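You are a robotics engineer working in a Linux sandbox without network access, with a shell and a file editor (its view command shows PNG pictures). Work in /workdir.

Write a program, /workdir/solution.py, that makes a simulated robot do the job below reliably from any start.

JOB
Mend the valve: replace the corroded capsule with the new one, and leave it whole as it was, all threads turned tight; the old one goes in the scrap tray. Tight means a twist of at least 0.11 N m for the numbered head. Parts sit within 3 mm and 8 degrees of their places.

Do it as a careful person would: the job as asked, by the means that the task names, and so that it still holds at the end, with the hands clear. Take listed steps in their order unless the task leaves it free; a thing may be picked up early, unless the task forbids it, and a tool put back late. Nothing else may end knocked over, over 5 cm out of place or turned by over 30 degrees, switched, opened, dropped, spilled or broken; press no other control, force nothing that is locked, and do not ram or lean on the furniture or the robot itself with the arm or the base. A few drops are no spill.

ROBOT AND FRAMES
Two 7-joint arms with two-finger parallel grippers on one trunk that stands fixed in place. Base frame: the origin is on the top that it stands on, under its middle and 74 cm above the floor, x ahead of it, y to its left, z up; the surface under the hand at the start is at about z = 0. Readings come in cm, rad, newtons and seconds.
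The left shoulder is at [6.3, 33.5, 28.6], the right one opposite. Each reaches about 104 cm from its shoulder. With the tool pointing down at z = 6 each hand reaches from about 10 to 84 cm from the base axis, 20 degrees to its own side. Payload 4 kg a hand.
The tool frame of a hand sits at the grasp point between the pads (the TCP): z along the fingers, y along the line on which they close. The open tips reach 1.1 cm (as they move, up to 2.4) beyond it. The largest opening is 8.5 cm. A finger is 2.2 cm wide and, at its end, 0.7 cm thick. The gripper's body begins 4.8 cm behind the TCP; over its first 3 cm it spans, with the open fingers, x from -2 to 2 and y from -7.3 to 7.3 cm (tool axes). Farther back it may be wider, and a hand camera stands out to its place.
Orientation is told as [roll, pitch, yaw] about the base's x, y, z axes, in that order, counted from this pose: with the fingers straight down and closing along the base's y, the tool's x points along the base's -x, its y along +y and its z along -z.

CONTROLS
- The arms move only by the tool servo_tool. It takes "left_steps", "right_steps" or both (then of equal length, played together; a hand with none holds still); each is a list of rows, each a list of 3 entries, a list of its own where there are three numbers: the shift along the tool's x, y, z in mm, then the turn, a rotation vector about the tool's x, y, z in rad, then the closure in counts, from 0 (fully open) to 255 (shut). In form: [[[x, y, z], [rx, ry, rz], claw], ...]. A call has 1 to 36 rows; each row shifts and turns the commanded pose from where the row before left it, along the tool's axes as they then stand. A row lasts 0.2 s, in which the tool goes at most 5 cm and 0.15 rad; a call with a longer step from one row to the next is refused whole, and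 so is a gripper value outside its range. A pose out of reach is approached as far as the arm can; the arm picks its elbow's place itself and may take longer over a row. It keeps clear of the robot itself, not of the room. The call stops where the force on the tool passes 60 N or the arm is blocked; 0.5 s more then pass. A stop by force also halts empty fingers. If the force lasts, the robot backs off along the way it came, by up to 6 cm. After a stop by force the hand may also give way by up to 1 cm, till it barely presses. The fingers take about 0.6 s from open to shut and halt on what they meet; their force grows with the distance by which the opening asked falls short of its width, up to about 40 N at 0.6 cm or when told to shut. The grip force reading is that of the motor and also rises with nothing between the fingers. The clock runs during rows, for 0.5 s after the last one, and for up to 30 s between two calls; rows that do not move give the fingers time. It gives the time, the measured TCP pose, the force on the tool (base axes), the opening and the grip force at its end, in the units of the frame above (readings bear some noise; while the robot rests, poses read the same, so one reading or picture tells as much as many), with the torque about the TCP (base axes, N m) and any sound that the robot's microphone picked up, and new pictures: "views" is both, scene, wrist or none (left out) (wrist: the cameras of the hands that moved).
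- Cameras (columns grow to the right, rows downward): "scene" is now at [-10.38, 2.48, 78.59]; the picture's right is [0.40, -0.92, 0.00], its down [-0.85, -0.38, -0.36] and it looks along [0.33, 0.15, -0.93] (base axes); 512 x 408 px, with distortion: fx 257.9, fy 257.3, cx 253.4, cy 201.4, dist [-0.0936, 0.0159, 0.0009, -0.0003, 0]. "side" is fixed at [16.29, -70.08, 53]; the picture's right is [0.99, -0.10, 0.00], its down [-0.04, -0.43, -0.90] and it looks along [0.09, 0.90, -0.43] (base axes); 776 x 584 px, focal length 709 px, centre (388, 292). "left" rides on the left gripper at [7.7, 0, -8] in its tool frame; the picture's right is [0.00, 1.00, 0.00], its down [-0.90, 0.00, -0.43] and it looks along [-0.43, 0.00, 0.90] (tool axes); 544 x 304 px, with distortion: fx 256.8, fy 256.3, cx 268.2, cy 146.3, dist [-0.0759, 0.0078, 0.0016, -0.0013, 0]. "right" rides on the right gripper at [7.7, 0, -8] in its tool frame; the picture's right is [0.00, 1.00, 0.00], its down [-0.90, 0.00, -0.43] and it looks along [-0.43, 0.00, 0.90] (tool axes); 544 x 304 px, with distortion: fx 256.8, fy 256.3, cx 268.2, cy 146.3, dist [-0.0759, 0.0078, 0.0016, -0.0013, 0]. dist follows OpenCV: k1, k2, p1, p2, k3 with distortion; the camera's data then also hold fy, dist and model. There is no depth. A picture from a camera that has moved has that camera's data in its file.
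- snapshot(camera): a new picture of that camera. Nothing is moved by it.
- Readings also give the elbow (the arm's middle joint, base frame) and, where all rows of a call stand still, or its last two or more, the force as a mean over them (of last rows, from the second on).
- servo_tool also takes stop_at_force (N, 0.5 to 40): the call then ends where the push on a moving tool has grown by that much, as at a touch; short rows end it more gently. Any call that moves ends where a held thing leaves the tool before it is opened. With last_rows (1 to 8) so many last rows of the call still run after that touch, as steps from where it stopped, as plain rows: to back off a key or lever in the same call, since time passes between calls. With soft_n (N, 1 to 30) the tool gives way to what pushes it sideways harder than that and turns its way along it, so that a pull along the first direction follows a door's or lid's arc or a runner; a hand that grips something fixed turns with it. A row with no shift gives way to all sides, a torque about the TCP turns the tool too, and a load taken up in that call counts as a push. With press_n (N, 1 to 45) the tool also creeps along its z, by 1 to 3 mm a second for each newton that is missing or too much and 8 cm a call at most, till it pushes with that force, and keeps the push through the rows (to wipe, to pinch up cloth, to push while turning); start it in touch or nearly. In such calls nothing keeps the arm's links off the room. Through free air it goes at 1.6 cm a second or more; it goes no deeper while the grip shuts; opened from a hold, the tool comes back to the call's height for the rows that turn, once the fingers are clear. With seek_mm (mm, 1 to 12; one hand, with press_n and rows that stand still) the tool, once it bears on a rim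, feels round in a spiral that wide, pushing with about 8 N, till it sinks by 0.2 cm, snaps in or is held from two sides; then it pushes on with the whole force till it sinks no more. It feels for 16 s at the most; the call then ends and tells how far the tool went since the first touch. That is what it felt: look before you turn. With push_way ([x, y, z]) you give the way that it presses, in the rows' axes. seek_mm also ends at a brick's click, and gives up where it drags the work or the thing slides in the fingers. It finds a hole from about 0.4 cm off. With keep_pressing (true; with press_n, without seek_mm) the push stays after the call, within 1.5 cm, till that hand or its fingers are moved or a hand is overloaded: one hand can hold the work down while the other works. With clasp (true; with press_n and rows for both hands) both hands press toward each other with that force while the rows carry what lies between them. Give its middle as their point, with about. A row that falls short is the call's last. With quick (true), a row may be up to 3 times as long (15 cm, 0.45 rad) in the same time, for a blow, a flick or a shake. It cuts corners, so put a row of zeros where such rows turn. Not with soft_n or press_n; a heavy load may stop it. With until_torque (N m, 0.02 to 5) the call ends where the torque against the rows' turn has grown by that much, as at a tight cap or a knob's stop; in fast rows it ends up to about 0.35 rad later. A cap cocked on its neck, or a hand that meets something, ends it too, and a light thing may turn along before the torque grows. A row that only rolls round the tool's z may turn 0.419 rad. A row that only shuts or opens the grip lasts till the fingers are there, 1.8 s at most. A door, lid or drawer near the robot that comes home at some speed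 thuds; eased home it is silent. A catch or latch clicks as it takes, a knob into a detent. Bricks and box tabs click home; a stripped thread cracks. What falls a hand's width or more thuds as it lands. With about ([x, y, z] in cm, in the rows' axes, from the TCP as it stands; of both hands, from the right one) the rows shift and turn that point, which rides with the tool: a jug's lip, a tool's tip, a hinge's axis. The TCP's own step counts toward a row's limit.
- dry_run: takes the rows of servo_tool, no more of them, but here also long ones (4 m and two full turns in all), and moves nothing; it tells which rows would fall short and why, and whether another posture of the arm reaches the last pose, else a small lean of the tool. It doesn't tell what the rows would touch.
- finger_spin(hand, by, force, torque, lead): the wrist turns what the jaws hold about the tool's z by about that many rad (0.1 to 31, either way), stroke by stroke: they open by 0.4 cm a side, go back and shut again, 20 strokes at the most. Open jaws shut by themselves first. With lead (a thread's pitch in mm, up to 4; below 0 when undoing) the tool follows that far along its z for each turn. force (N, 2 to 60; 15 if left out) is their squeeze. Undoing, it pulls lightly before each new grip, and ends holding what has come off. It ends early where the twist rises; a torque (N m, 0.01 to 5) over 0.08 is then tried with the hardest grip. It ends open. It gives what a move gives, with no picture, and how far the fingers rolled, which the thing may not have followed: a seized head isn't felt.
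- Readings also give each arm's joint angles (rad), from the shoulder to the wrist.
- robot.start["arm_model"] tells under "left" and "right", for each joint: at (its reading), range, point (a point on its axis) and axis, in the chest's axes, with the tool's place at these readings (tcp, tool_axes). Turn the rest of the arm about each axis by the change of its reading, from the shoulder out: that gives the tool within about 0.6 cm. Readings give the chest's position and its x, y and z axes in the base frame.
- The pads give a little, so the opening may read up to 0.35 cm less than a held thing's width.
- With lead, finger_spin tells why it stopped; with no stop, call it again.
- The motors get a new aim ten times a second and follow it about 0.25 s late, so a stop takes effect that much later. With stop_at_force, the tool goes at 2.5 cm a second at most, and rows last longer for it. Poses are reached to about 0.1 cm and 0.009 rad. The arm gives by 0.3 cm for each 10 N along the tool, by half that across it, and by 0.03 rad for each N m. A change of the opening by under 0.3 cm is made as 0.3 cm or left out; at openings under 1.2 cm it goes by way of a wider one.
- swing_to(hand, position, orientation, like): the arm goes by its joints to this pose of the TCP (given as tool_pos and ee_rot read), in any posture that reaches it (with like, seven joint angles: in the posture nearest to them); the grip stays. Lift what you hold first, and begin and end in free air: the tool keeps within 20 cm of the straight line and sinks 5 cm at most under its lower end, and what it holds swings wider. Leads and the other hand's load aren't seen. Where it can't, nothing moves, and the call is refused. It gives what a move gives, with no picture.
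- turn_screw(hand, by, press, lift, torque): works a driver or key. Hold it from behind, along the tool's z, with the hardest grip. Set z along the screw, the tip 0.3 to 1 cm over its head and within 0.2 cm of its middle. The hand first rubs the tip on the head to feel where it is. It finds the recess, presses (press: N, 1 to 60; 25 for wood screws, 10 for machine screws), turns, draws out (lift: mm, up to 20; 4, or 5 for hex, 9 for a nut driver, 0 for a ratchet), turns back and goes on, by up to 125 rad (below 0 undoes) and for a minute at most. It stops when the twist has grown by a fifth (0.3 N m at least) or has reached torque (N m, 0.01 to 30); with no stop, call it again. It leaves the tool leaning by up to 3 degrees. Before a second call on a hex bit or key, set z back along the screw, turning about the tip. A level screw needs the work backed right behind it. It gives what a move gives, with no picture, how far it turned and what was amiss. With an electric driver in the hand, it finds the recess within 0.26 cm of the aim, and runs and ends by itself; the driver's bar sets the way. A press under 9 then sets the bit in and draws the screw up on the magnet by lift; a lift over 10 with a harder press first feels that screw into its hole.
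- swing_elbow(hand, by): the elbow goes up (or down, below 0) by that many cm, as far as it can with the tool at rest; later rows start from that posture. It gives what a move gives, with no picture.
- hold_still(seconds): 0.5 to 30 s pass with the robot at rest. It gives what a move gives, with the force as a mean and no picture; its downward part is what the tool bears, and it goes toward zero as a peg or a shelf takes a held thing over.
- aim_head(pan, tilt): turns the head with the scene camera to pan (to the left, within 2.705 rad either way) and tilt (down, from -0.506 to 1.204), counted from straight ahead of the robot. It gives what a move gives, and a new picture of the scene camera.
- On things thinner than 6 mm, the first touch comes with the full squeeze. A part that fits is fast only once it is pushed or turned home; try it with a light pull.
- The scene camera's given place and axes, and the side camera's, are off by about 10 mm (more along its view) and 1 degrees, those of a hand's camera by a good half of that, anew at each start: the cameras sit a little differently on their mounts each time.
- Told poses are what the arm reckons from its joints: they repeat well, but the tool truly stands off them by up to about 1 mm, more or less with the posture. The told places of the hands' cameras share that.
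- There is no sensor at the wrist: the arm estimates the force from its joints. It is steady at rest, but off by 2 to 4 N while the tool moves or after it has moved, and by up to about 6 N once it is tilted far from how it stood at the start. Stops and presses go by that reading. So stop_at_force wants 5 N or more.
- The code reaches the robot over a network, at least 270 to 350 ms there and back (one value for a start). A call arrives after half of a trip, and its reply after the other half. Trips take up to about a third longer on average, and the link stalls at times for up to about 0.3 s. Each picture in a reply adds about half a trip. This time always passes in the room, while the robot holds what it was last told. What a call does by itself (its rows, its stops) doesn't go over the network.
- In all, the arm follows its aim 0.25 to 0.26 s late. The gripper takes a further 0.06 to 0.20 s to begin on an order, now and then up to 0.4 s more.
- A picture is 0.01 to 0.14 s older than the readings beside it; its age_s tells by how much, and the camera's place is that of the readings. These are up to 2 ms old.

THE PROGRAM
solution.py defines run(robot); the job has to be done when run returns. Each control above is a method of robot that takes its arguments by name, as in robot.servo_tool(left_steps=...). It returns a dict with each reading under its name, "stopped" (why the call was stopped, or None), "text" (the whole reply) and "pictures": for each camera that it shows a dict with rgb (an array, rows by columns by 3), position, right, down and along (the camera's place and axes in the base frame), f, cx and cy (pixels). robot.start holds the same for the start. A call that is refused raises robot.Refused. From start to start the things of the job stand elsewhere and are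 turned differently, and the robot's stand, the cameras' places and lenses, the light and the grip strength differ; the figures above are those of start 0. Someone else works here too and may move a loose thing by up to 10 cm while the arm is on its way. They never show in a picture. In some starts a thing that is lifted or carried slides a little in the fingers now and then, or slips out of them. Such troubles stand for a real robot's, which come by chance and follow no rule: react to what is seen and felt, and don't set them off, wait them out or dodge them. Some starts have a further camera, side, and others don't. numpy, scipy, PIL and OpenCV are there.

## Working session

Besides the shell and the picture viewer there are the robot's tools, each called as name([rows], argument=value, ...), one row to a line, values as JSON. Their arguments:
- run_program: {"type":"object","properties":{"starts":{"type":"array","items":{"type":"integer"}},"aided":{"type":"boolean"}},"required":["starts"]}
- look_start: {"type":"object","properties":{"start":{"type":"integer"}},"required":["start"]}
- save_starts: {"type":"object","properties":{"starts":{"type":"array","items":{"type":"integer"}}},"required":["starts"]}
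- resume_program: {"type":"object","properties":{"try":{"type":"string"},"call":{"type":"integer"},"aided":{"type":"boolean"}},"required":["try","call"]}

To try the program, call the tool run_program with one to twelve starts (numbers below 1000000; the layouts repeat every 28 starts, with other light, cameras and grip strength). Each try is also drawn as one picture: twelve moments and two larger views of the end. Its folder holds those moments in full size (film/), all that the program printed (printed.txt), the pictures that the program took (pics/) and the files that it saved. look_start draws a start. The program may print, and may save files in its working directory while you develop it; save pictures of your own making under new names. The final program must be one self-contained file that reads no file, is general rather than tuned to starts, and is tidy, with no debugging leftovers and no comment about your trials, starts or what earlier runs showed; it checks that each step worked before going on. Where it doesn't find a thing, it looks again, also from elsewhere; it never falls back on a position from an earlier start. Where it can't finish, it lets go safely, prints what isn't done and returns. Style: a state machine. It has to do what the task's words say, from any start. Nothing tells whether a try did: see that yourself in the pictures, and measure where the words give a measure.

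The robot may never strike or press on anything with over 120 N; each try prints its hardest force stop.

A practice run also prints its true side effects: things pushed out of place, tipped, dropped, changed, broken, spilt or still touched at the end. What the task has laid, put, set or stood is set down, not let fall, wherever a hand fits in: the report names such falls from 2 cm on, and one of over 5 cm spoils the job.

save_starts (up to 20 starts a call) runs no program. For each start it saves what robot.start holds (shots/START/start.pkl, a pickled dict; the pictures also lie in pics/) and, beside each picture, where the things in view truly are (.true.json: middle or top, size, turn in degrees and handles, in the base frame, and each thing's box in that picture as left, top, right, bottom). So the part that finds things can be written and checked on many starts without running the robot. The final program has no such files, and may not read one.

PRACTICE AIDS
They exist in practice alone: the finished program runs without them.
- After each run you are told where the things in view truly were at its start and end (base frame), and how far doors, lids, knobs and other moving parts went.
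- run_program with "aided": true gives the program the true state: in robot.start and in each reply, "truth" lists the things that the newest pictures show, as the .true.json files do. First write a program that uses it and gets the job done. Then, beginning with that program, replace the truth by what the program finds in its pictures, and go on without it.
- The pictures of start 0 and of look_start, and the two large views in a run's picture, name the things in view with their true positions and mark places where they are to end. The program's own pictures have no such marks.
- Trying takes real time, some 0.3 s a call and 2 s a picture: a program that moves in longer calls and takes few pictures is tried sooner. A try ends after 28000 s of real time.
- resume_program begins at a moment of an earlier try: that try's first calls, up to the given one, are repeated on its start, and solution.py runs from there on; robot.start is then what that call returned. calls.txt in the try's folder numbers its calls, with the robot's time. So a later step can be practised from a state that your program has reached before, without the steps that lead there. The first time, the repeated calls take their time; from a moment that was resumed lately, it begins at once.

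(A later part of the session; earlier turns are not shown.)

View /workdir/v/scene0.png

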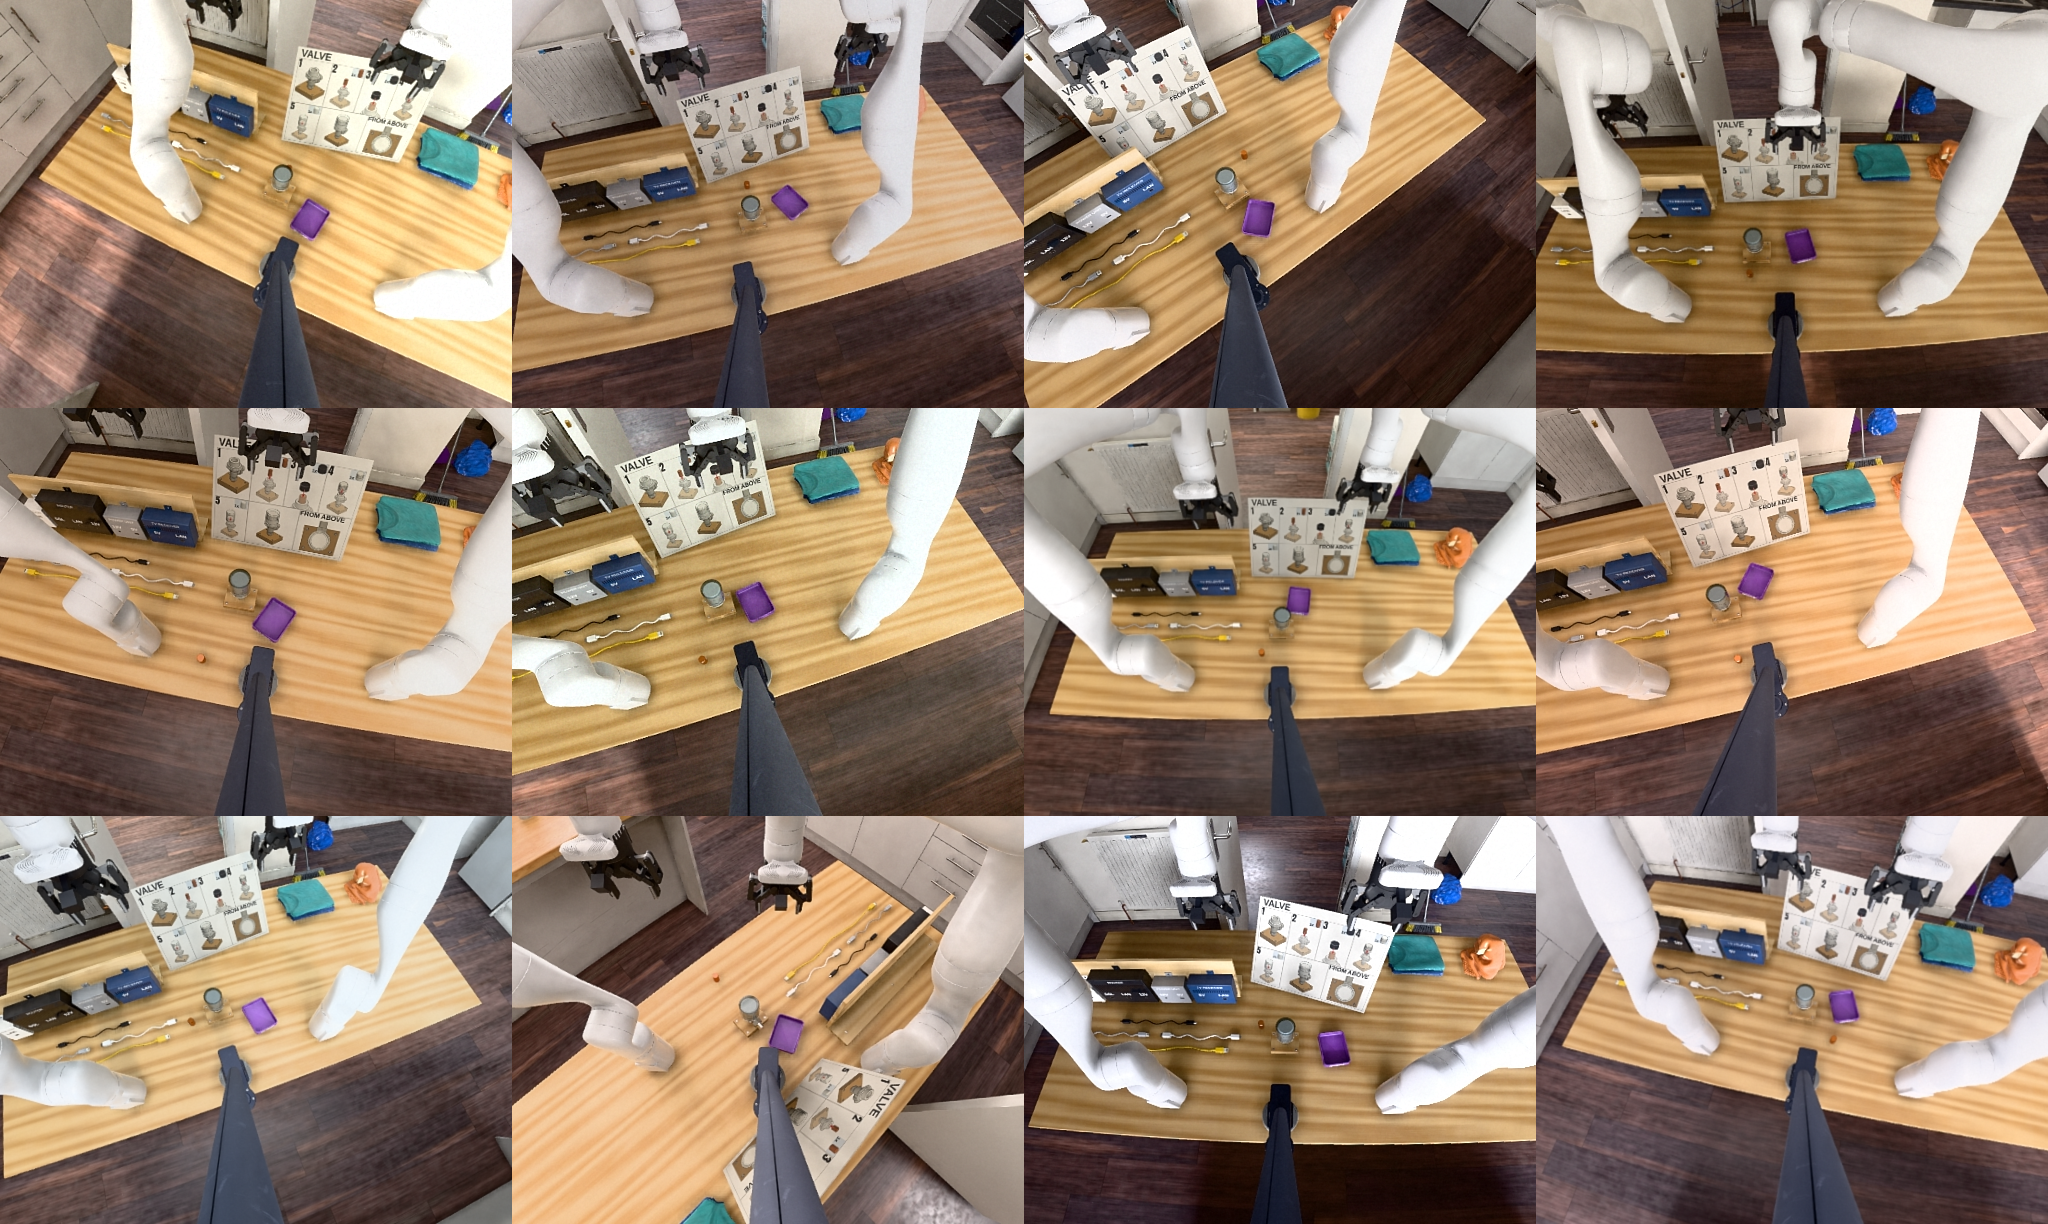

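View /workdir/v/a.png

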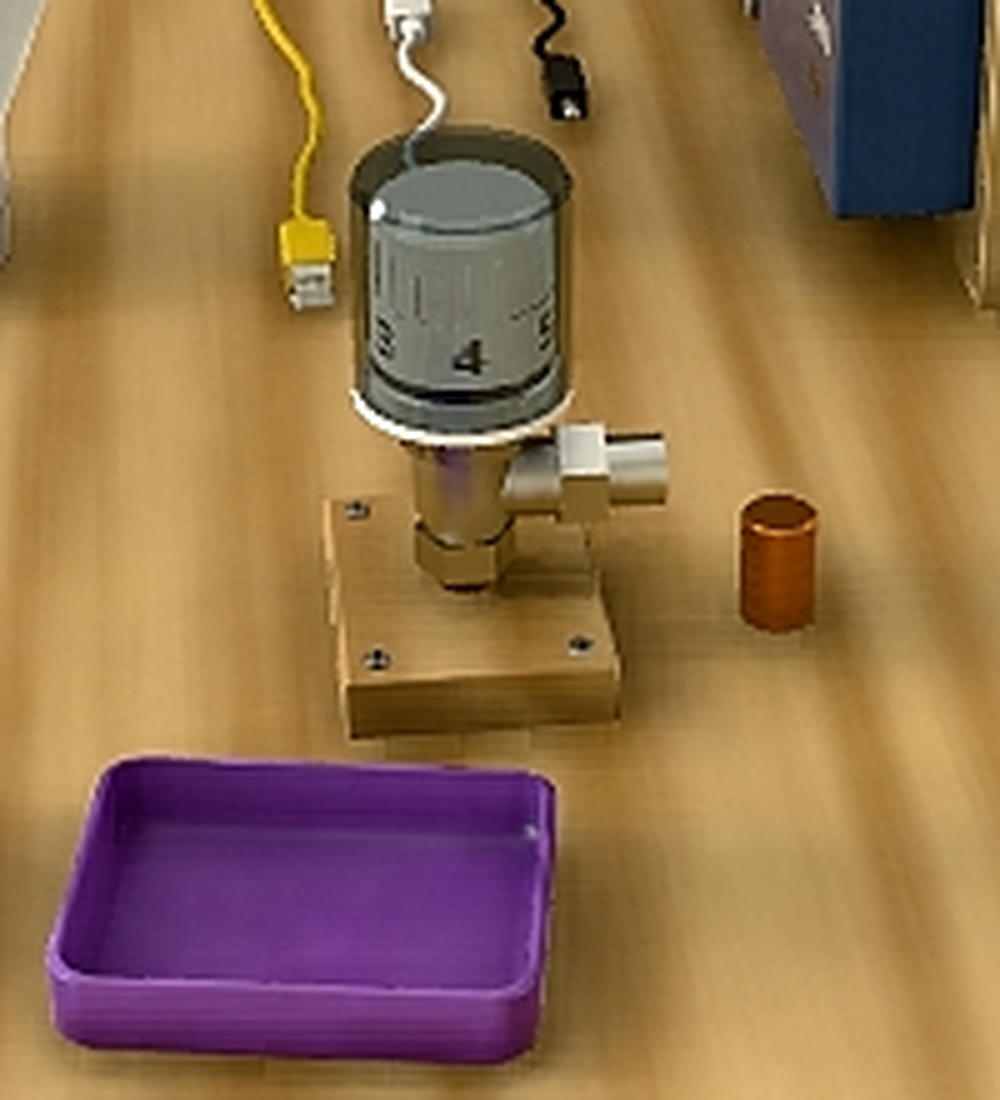

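View /workdir/v/b.png

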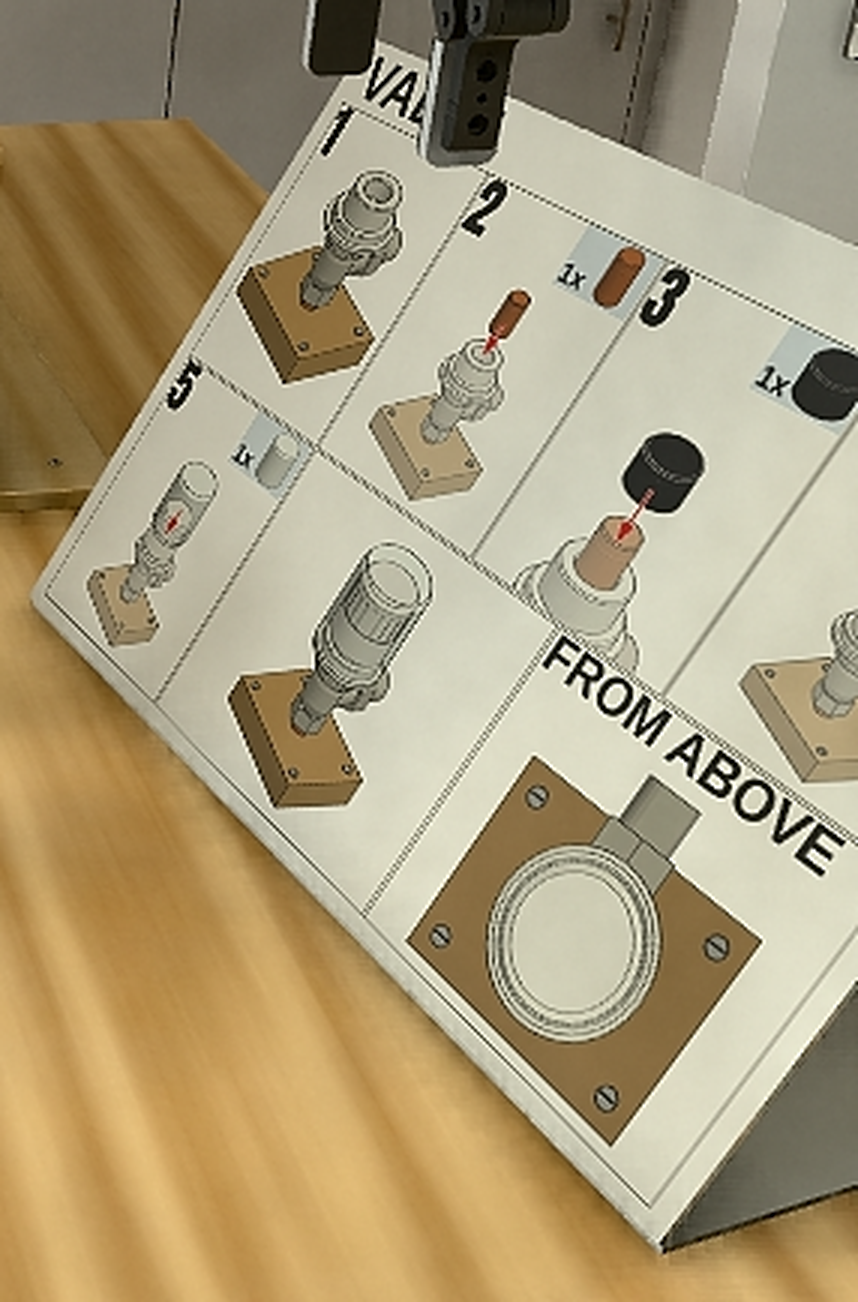

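View /workdir/v/scene12.png

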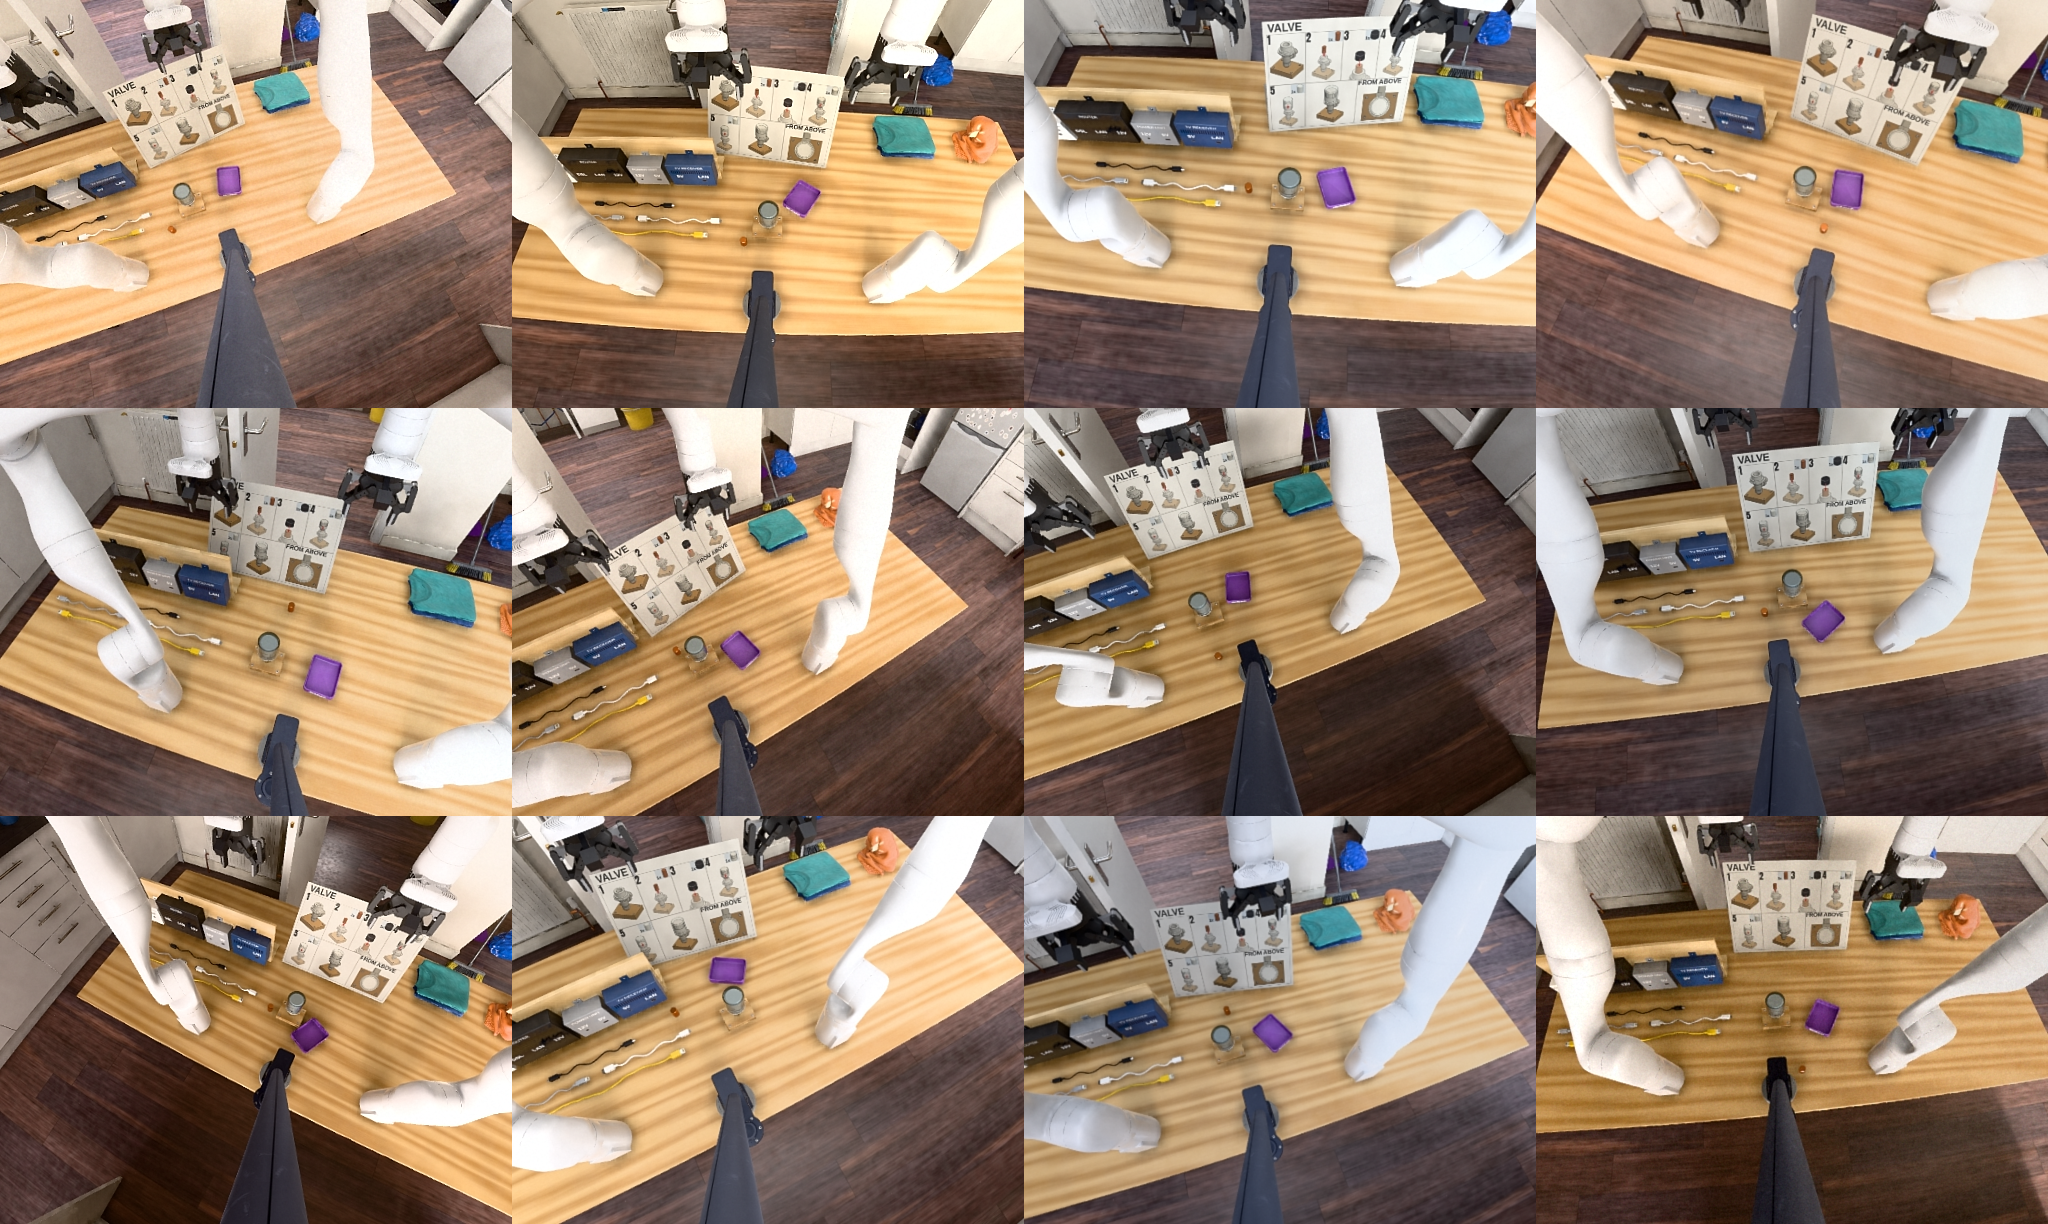

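```bash
cd /workdir; python3 -c "
from PIL import Image
for k in range(0,28,12):
    W=Image.new('RGB',(512*4,385*3))
    for i in range(12):
        if k+i<28:
            W.paste(Image.open(f'shots/{k+i}/pics/000_side.png').resize((512,385),Image.LANCZOS),(512*(i%4),385*(i//4)))
    W.save(f'v/side{k}.png')
"
```

```text
(no output)
```

View /workdir/v/side0.png

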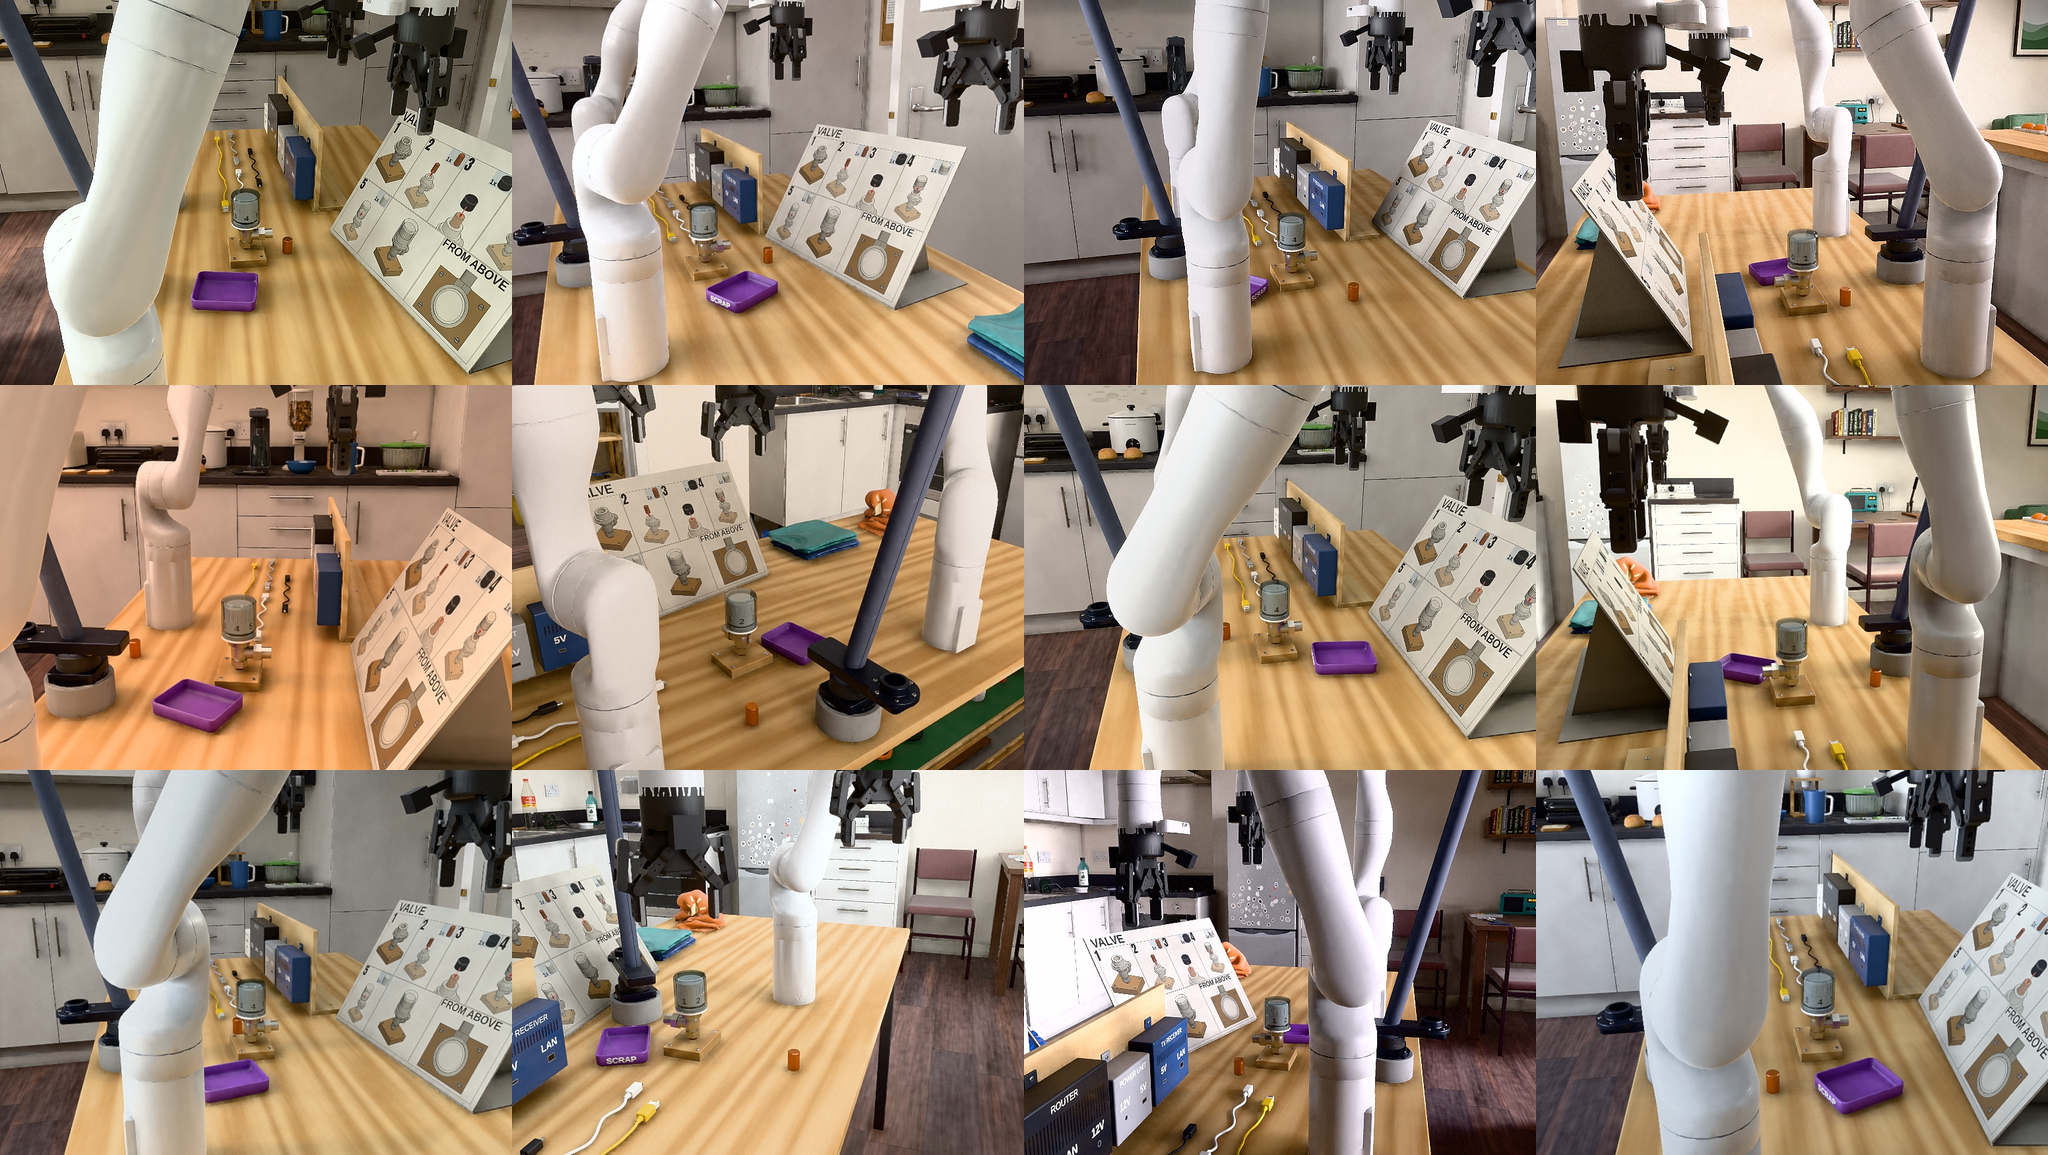

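```bash
cd /workdir; mkdir -p dev; cat > dev/lib0.py <<'EOF'
import numpy as np, json, pickle
from scipy.spatial.transform import Rotation as Rot
R0 = np.diag([-1., 1., -1.])
def rot(roll=0, pitch=0, yaw=0):
    return Rot.from_euler('xyz', [roll, pitch, yaw]).as_matrix() @ R0
class H:
    def __init__(s, robot, name):
        s.r = robot; s.n = name; s.o = robot.start
        s.claw = 0 if s.o[name+'_gripper_width'] > 8.3 else 255
    @property
    def p(s): return np.array(s.o[s.n+'_tool_pos'], float)
    @property
    def R(s): return rot(*s.o[s.n+'_ee_rot'])
    @property
    def w(s): return s.o[s.n+'_gripper_width']
    @property
    def F(s): return np.array(s.o[s.n+'_contact_force'], float)
    def rows(s, p, R=None, step=4., ang=.13, claw=None):
        p0, Ra = s.p, s.R
        R = Ra if R is None else R
        claw = s.claw if claw is None else claw
        rv = Rot.from_matrix(Ra.T @ R).as_rotvec()
        d = np.array(p, float) - p0
        n = max(1, int(np.ceil(max(np.linalg.norm(d)/step, np.linalg.norm(rv)/ang))))
        out = []
        for i in range(n):
            Ri = Ra @ Rot.from_rotvec(rv*i/n).as_matrix()
            out.append([list(map(float, Ri.T @ d/n*10)), list(map(float, rv/n)), int(claw)])
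        return out
    def do(s, rows, **k):
        while rows:
            s.o = s.r.servo_tool(**{s.n+'_steps': rows[:36]}, **k); rows = rows[36:]
        s.log()
        return s.o
    def log(s, tag=''):
        o = s.o; n = s.n
        print(tag, o['clock'], o[n+'_tool_pos'], o[n+'_ee_rot'], 'F', o[n+'_contact_force'], 'M', o[n+'_moment'], 'w', s.w, 'g', o[n+'_gripper_force'], 'stop', o['stopped'])
        extra = [l for l in o['text'].split('\n') if not l.startswith(('left_', 'right_', 'chest', 'head pan', 'clock'))]
        if extra: print('     TEXT', extra)
    def go(s, p, R=None, step=4., ang=.13, **k):
        return s.do(s.rows(p, R, step, ang), **k)
    def grip(s, claw, **k):
        s.claw = claw
        return s.do([[[0,0,0],[0,0,0],int(claw)]], **k)
    def snap(s, cam=None):
        o = s.r.snapshot(camera=cam or s.n)
        truth(o)
        return o
def truth(o):
    for t in o.get('truth', []) or []:
        if not any(k in t['name'] for k in ('lead', 'shirt', 'leaflet')):
            print('      T', {k: v for k, v in t.items() if k != 'box'})
def find(o, name):
    for t in o['truth']:
        if t['name'] == name: return t
EOF
cat > dev/e1.py <<'EOF'
def run(robot):
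    truth(robot.start)
    h = H(robot, 'right')
    v = np.array(find(robot.start, 'numbered head')['centre'])
    h.go([40, -5, 33], rot(0,0,0))
    h.go([30, -2, 30], rot(0,-0.5,0), views='wrist')
    h.go([36, -2, 24], rot(0,-0.5,0), views='wrist')
    h.go([30, -2, 33], rot(0,0,0))
    h.go([v[0], v[1], 28], rot(0,0,0), views='wrist')
    h.go([v[0], v[1], 20], rot(0,0,0), views='wrist')
    h.go([v[0], v[1], 17], rot(0,0,np.pi/2), views='wrist')
    truth(h.o)
    print(h.o['text'])
    h.go([v[0], v[1]-8, 17], rot(0,0,np.pi/2), views='wrist')
    h.go([v[0], v[1]-8, 10], rot(0,-0.5,np.pi/2), views='both')
    print(h.o['text'])
    print({k:(v if k!='pictures' else list(v)) for k,v in h.o.items() if k not in('truth','text')})
EOF
cat dev/lib0.py dev/e1.py > solution.py
```

```text
(no output)
```

run_program(starts=[0], aided=true)

```text
start 0: the program ran to its end; ended at 18 s after 9 calls; force stops 0; side effects: none; picture: runs/003_start0/film.png
truly, at the start (base frame, cm): capsule middle [31.3, 9.0, 1.6], turned -56.0 degrees; numbered head middle [23.0, 9.0, 10.9], turned -90.0 degrees; tamper guard middle [23.0, 9.0, 10.8], turned -90.0 degrees; scrap top [18.2, -3.4, 0.4], turned -100.0 degrees; leaflet middle [56.0, -2.5, 13.3], turned -77.0 degrees; black lead plug middle [29.6, 41.4, 0.7], turned 180.0 degrees; white lead middle [24.6, 37.0, 0.3]; white lead plug middle [24.8, 48.5, 0.7], turned 0.0 degrees; white lead plug middle [24.8, 25.6, 0.7], turned -180.0 degrees; scrap tray middle [18.2, -3.4, 1.1], turned -100.0 degrees; grey lead plug middle [24.8, 57.3, 0.7], turned 180.0 degrees; yellow lead plug middle [20.0, 29.7, 0.7], turned 180.0 degrees
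truly, at the end (base frame, cm): capsule middle [31.3, 9.0, 1.6], turned -56.0 degrees; numbered head middle [23.0, 9.0, 10.9], turned -90.0 degrees; tamper guard middle [23.0, 9.0, 10.8], turned -90.0 degrees; scrap top [18.2, -3.4, 0.4], turned -100.0 degrees; scrap tray middle [18.2, -3.4, 1.1], turned -100.0 degrees; white lead plug middle [24.8, 25.6, 0.7], turned -180.0 degrees; yellow lead plug middle [20.0, 29.7, 0.7], turned 180.0 degrees; leaflet middle [56.0, -2.5, 13.3], turned -77.0 degrees; black lead plug middle [29.6, 41.4, 0.7], turned 180.0 degrees; white lead middle [24.6, 37.0, 0.3]; white lead plug middle [24.8, 48.5, 0.7], turned 0.0 degrees; grey lead plug middle [24.8, 57.3, 0.7], turned 180.0 degrees
0.2]
right_moment: [0.05, -0.01, 0.07]
right_gripper_width: 8.51
right_gripper_force: 0.1
right_joint angles: [0.621, 0.661, -0.906, 1.679, 0.581, 1.089, 3.005]
right_elbow: [27.19, -18.79, 62.11]
right joints allow a turn about the tool's z of: [6.283, -0.524]
chest position: [0.0, -0.0, 28.59]
chest axes: [[1.0, 0.0, 0.0], [0.0, 1.0, 0.0], [0.0, 0.0, 1.0]]
head pan, tilt: [0.415, 1.201]
 15.2 [23.04, 0.98, 16.98] [-0.004, 0.0, 1.567] F [-0.3, 0.3, 0.4] M [0.06, 0.18, 0.01] w 8.51 g 0.1 stop None
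     TEXT ["right joints allow a turn about the tool's z of: [6.283, -0.698]"]
 17.7 [22.91, 0.98, 9.99] [0.007, -0.494, 1.572] F [-2.3, 0.7, 0.8] M [0.19, -0.15, -0.07] w 8.51 g 0.0 stop None
     TEXT ["right joints allow a turn about the tool's z of: [5.236, -2.269]"]
clock: 17.7
left_tool_pos: [47.93, 40.48, 32.83]
left_ee_rot: [0.002, -0.002, -0.002]
left_contact_force: [0.2, -0.2, -0.3]
left_moment: [0.05, 0.04, 0.0]
left_gripper_width: 8.51
left_gripper_force: 0.1
left_joint angles: [0.565, 0.405, 1.115, 1.487, -0.363, 1.473, -2.588]
left_elbow: [20.89, 24.59, 66.99]
right_tool_pos: [22.91, 0.98, 9.99]
right_ee_rot: [0.007, -0.494, 1.572]
right_contact_force: [-2.3, 0.7, 0.8]
right_moment: [0.19, -0.15, -0.07]
right_gripper_width: 8.51
right_gripper_force: 0.0
right_joint angles: [0.068, 0.714, -1.105, 2.41, 1.817, 0.335, 2.042]
right_elbow: [33.1, -31.98, 60.79]
right joints allow a turn about the tool's z of: [5.236, -2.269]
chest position: [0.0, -0.0, 28.59]
chest axes: [[1.0, 0.0, 0.0], [0.0, 1.0, 0.0], [0.0, 0.0, 1.0]]
head pan, tilt: [0.415, 1.201]
{'stopped': None, 'clock': 17.7, 'left_tool_pos': [47.93, 40.48, 32.83], 'left_ee_rot': [0.002, -0.002, -0.002], 'left_contact_force': [0.2, -0.2, -0.3], 'left_moment': [0.05, 0.04, 0.0], 'left_gripper_width': 8.51, 'left_gripper_force': 0.1, 'left_joint angles': [0.565, 0.405, 1.115, 1.487, -0.363, 1.473, -2.588], 'left_elbow': [20.89, 24.59, 66.99], 'right_tool_pos': [22.91, 0.98, 9.99], 'right_ee_rot': [0.007, -0.494, 1.572], 'right_contact_force': [-2.3, 0.7, 0.8], 'right_moment': [0.19, -0.15, -0.07], 'right_gripper_width': 8.51, 'right_gripper_force': 0.0, 'right_joint angles': [0.068, 0.714, -1.105, 2.41, 1.817, 0.335, 2.042], 'right_elbow': [33.1, -31.98, 60.79], "right joints allow a turn about the tool's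 z of": [5.236, -2.269], 'chest position': [0.0, -0.0, 28.59], 'chest axes': [[1.0, 0.0, 0.0], [0.0, 1.0, 0.0], [0.0, 0.0, 1.0]], 'head pan, tilt': [0.415, 1.201], 'pictures': ['scene', 'right']}
```

```bash
cd /workdir; ls runs/003_start0 runs/003_start0/pics; head -c 2500 runs/003_start0/printed.txt; cat > dev/mont.py <<'EOF'
import sys
from PIL import Image
# mont.py out cols scale files...
out, cols, sc = sys.argv[1], int(sys.argv[2]), float(sys.argv[3])
ims = [Image.open(f).convert('RGB') for f in sys.argv[4:]]
ims = [i.resize((int(i.width*sc), int(i.height*sc)), Image.LANCZOS) for i in ims]
w = max(i.width for i in ims); h = max(i.height for i in ims)
W = Image.new('RGB', (w*cols, h*((len(ims)+cols-1)//cols)))
for k, i in enumerate(ims): W.paste(i, (w*(k % cols), h*(k//cols)))
W.save(out)
EOF
python3 dev/mont.py v/a.png 2 1.6 $(ls runs/003_start0/pics/*right.png | tail -n 7)
```

```text
runs/003_start0:
calls.txt
film
film.png
pics
printed.txt
solution.py

runs/003_start0/pics:
000_left.json
000_left.png
000_right.json
000_right.png
000_scene.json
000_scene.png
000_side.json
000_side.png
002_right.json
002_right.png
003_right.json
003_right.png
006_right.json
006_right.png
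007_right.json
007_right.png
008_right.json
008_right.png
010_right.json
010_right.png
011_right.json
011_right.png
011_scene.json
011_scene.png
      T {'name': 'capsule', 'centre': [31.3, 9.0, 1.6], 'size': [2.0, 2.0, 3.2], 'yaw': -56.0, 'tilt': 0, 'foot_top_z': [0.0, 3.2]}
      T {'name': 'numbered head', 'centre': [23.0, 9.0, 10.9], 'size': [4.7, 4.7, 4.2], 'yaw': -90.0, 'tilt': 0, 'foot_top_z': [8.8, 13.0]}
      T {'name': 'tamper guard', 'centre': [23.0, 9.0, 10.8], 'size': [5.6, 5.6, 6.0], 'yaw': -90.0, 'tilt': 0, 'foot_top_z': [7.8, 13.8]}
      T {'name': 'scrap', 'top': [18.2, -3.4, 0.4], 'size': [7.9, 10.4], 'yaw': -100.0}
      T {'name': 'scrap tray', 'centre': [18.2, -3.4, 1.1], 'size': [8.5, 11.0, 2.2], 'yaw': -100.0, 'tilt': 0, 'foot_top_z': [0.0, 2.2]}
 1.3 [39.97, -4.98, 32.97] [0.0, -0.002, 0.0] F [1.1, 1.4, -0.4] M [-0.02, 0.35, -0.06] w 8.51 g 0.0 stop None
     TEXT ["right joints allow a turn about the tool's z of: [5.76, -1.571]"]
 3.1 [30.04, -1.97, 30.06] [0.002, -0.501, 0.0] F [0.4, 0.4, -1.5] M [0.11, -0.01, 0.01] w 8.51 g 0.1 stop None
     TEXT ["right joints allow a turn about the tool's z of: [4.538, -1.396]"]
 4.7 [35.98, -2.04, 23.96] [-0.002, -0.497, 0.0] F [0.2, 0.9, -0.6] M [-0.12, 0.02, 0.1] w 8.51 g 0.0 stop None
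     TEXT ["right joints allow a turn about the tool's z of: [5.934, -1.571]"]
 6.6 [29.97, -1.98, 33.08] [-0.002, -0.004, 0.003] F [-0.3, 1.6, -1.1] M [-0.04, 0.11, -0.03] w 8.51 g 0.0 stop None
     TEXT ["right joints allow a turn about the tool's z of: [5.411, -1.92]"]
 8.4 [22.99, 9.06, 27.92] [0.001, 0.003, 0.0] F [-0.7, 1.7, 0.8] M [0.01, -0.03, 0.05] w 8.51 g 0.0 stop None
     TEXT ["right joints allow a turn about the tool's z of: [5.585, -2.094]"]
 9.8 [23.0, 8.97, 20.07] [0.001, 0.005, 0.0] F [-0.1, 1.1, -0.4] M [-0.03, 0.13, 0.01] w 8.51 g 0.1 stop None
     TEXT ["right joints allow a turn about the tool's z of: [5.585, -2.094]"]
 13.6 [23.03, 8.96, 16.95] [-0.004, -0.002, 1.567] F [0.1, 0.2, -0.2] M [0.05, -0.01, 0.07] w 8.51 g 0.1 stop None
     TEXT ["right joints allow a turn about the tool's z of: [6.283, -0.524]"]
      T {'name': 'capsule', 'centre': [31.3, 9.0, 1.6], 'size': [2.0, 2.0, 3.2], 'yaw': -56.0, 'tilt': 0, 'foot_top_z': [0.0, 3.2]}
      T {'name': 'numbered head', 'centre': [23.0, 9.0, 10.9], 'size': [4.7, 4.7, 4.2], 'yaw': -90.0, 'tilt': 0, 'foot_top_z': [8.8, 13.0]}
      T {'name': 'tamper guard', 'centre': [23.0, 9.0, 10.8], 'size': [5.6, 5.6, 6.0], 'yaw': -90.0, 'tilt': 0, 'foot_top_z': [7.8, 13.8]}
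      T {'name': 'scrap', 'top': [18.2, -3.4, 0.4], 'size': [7.9, 10.4], 'yaw': -100.0}
      T {'name': 'scrap tr
```

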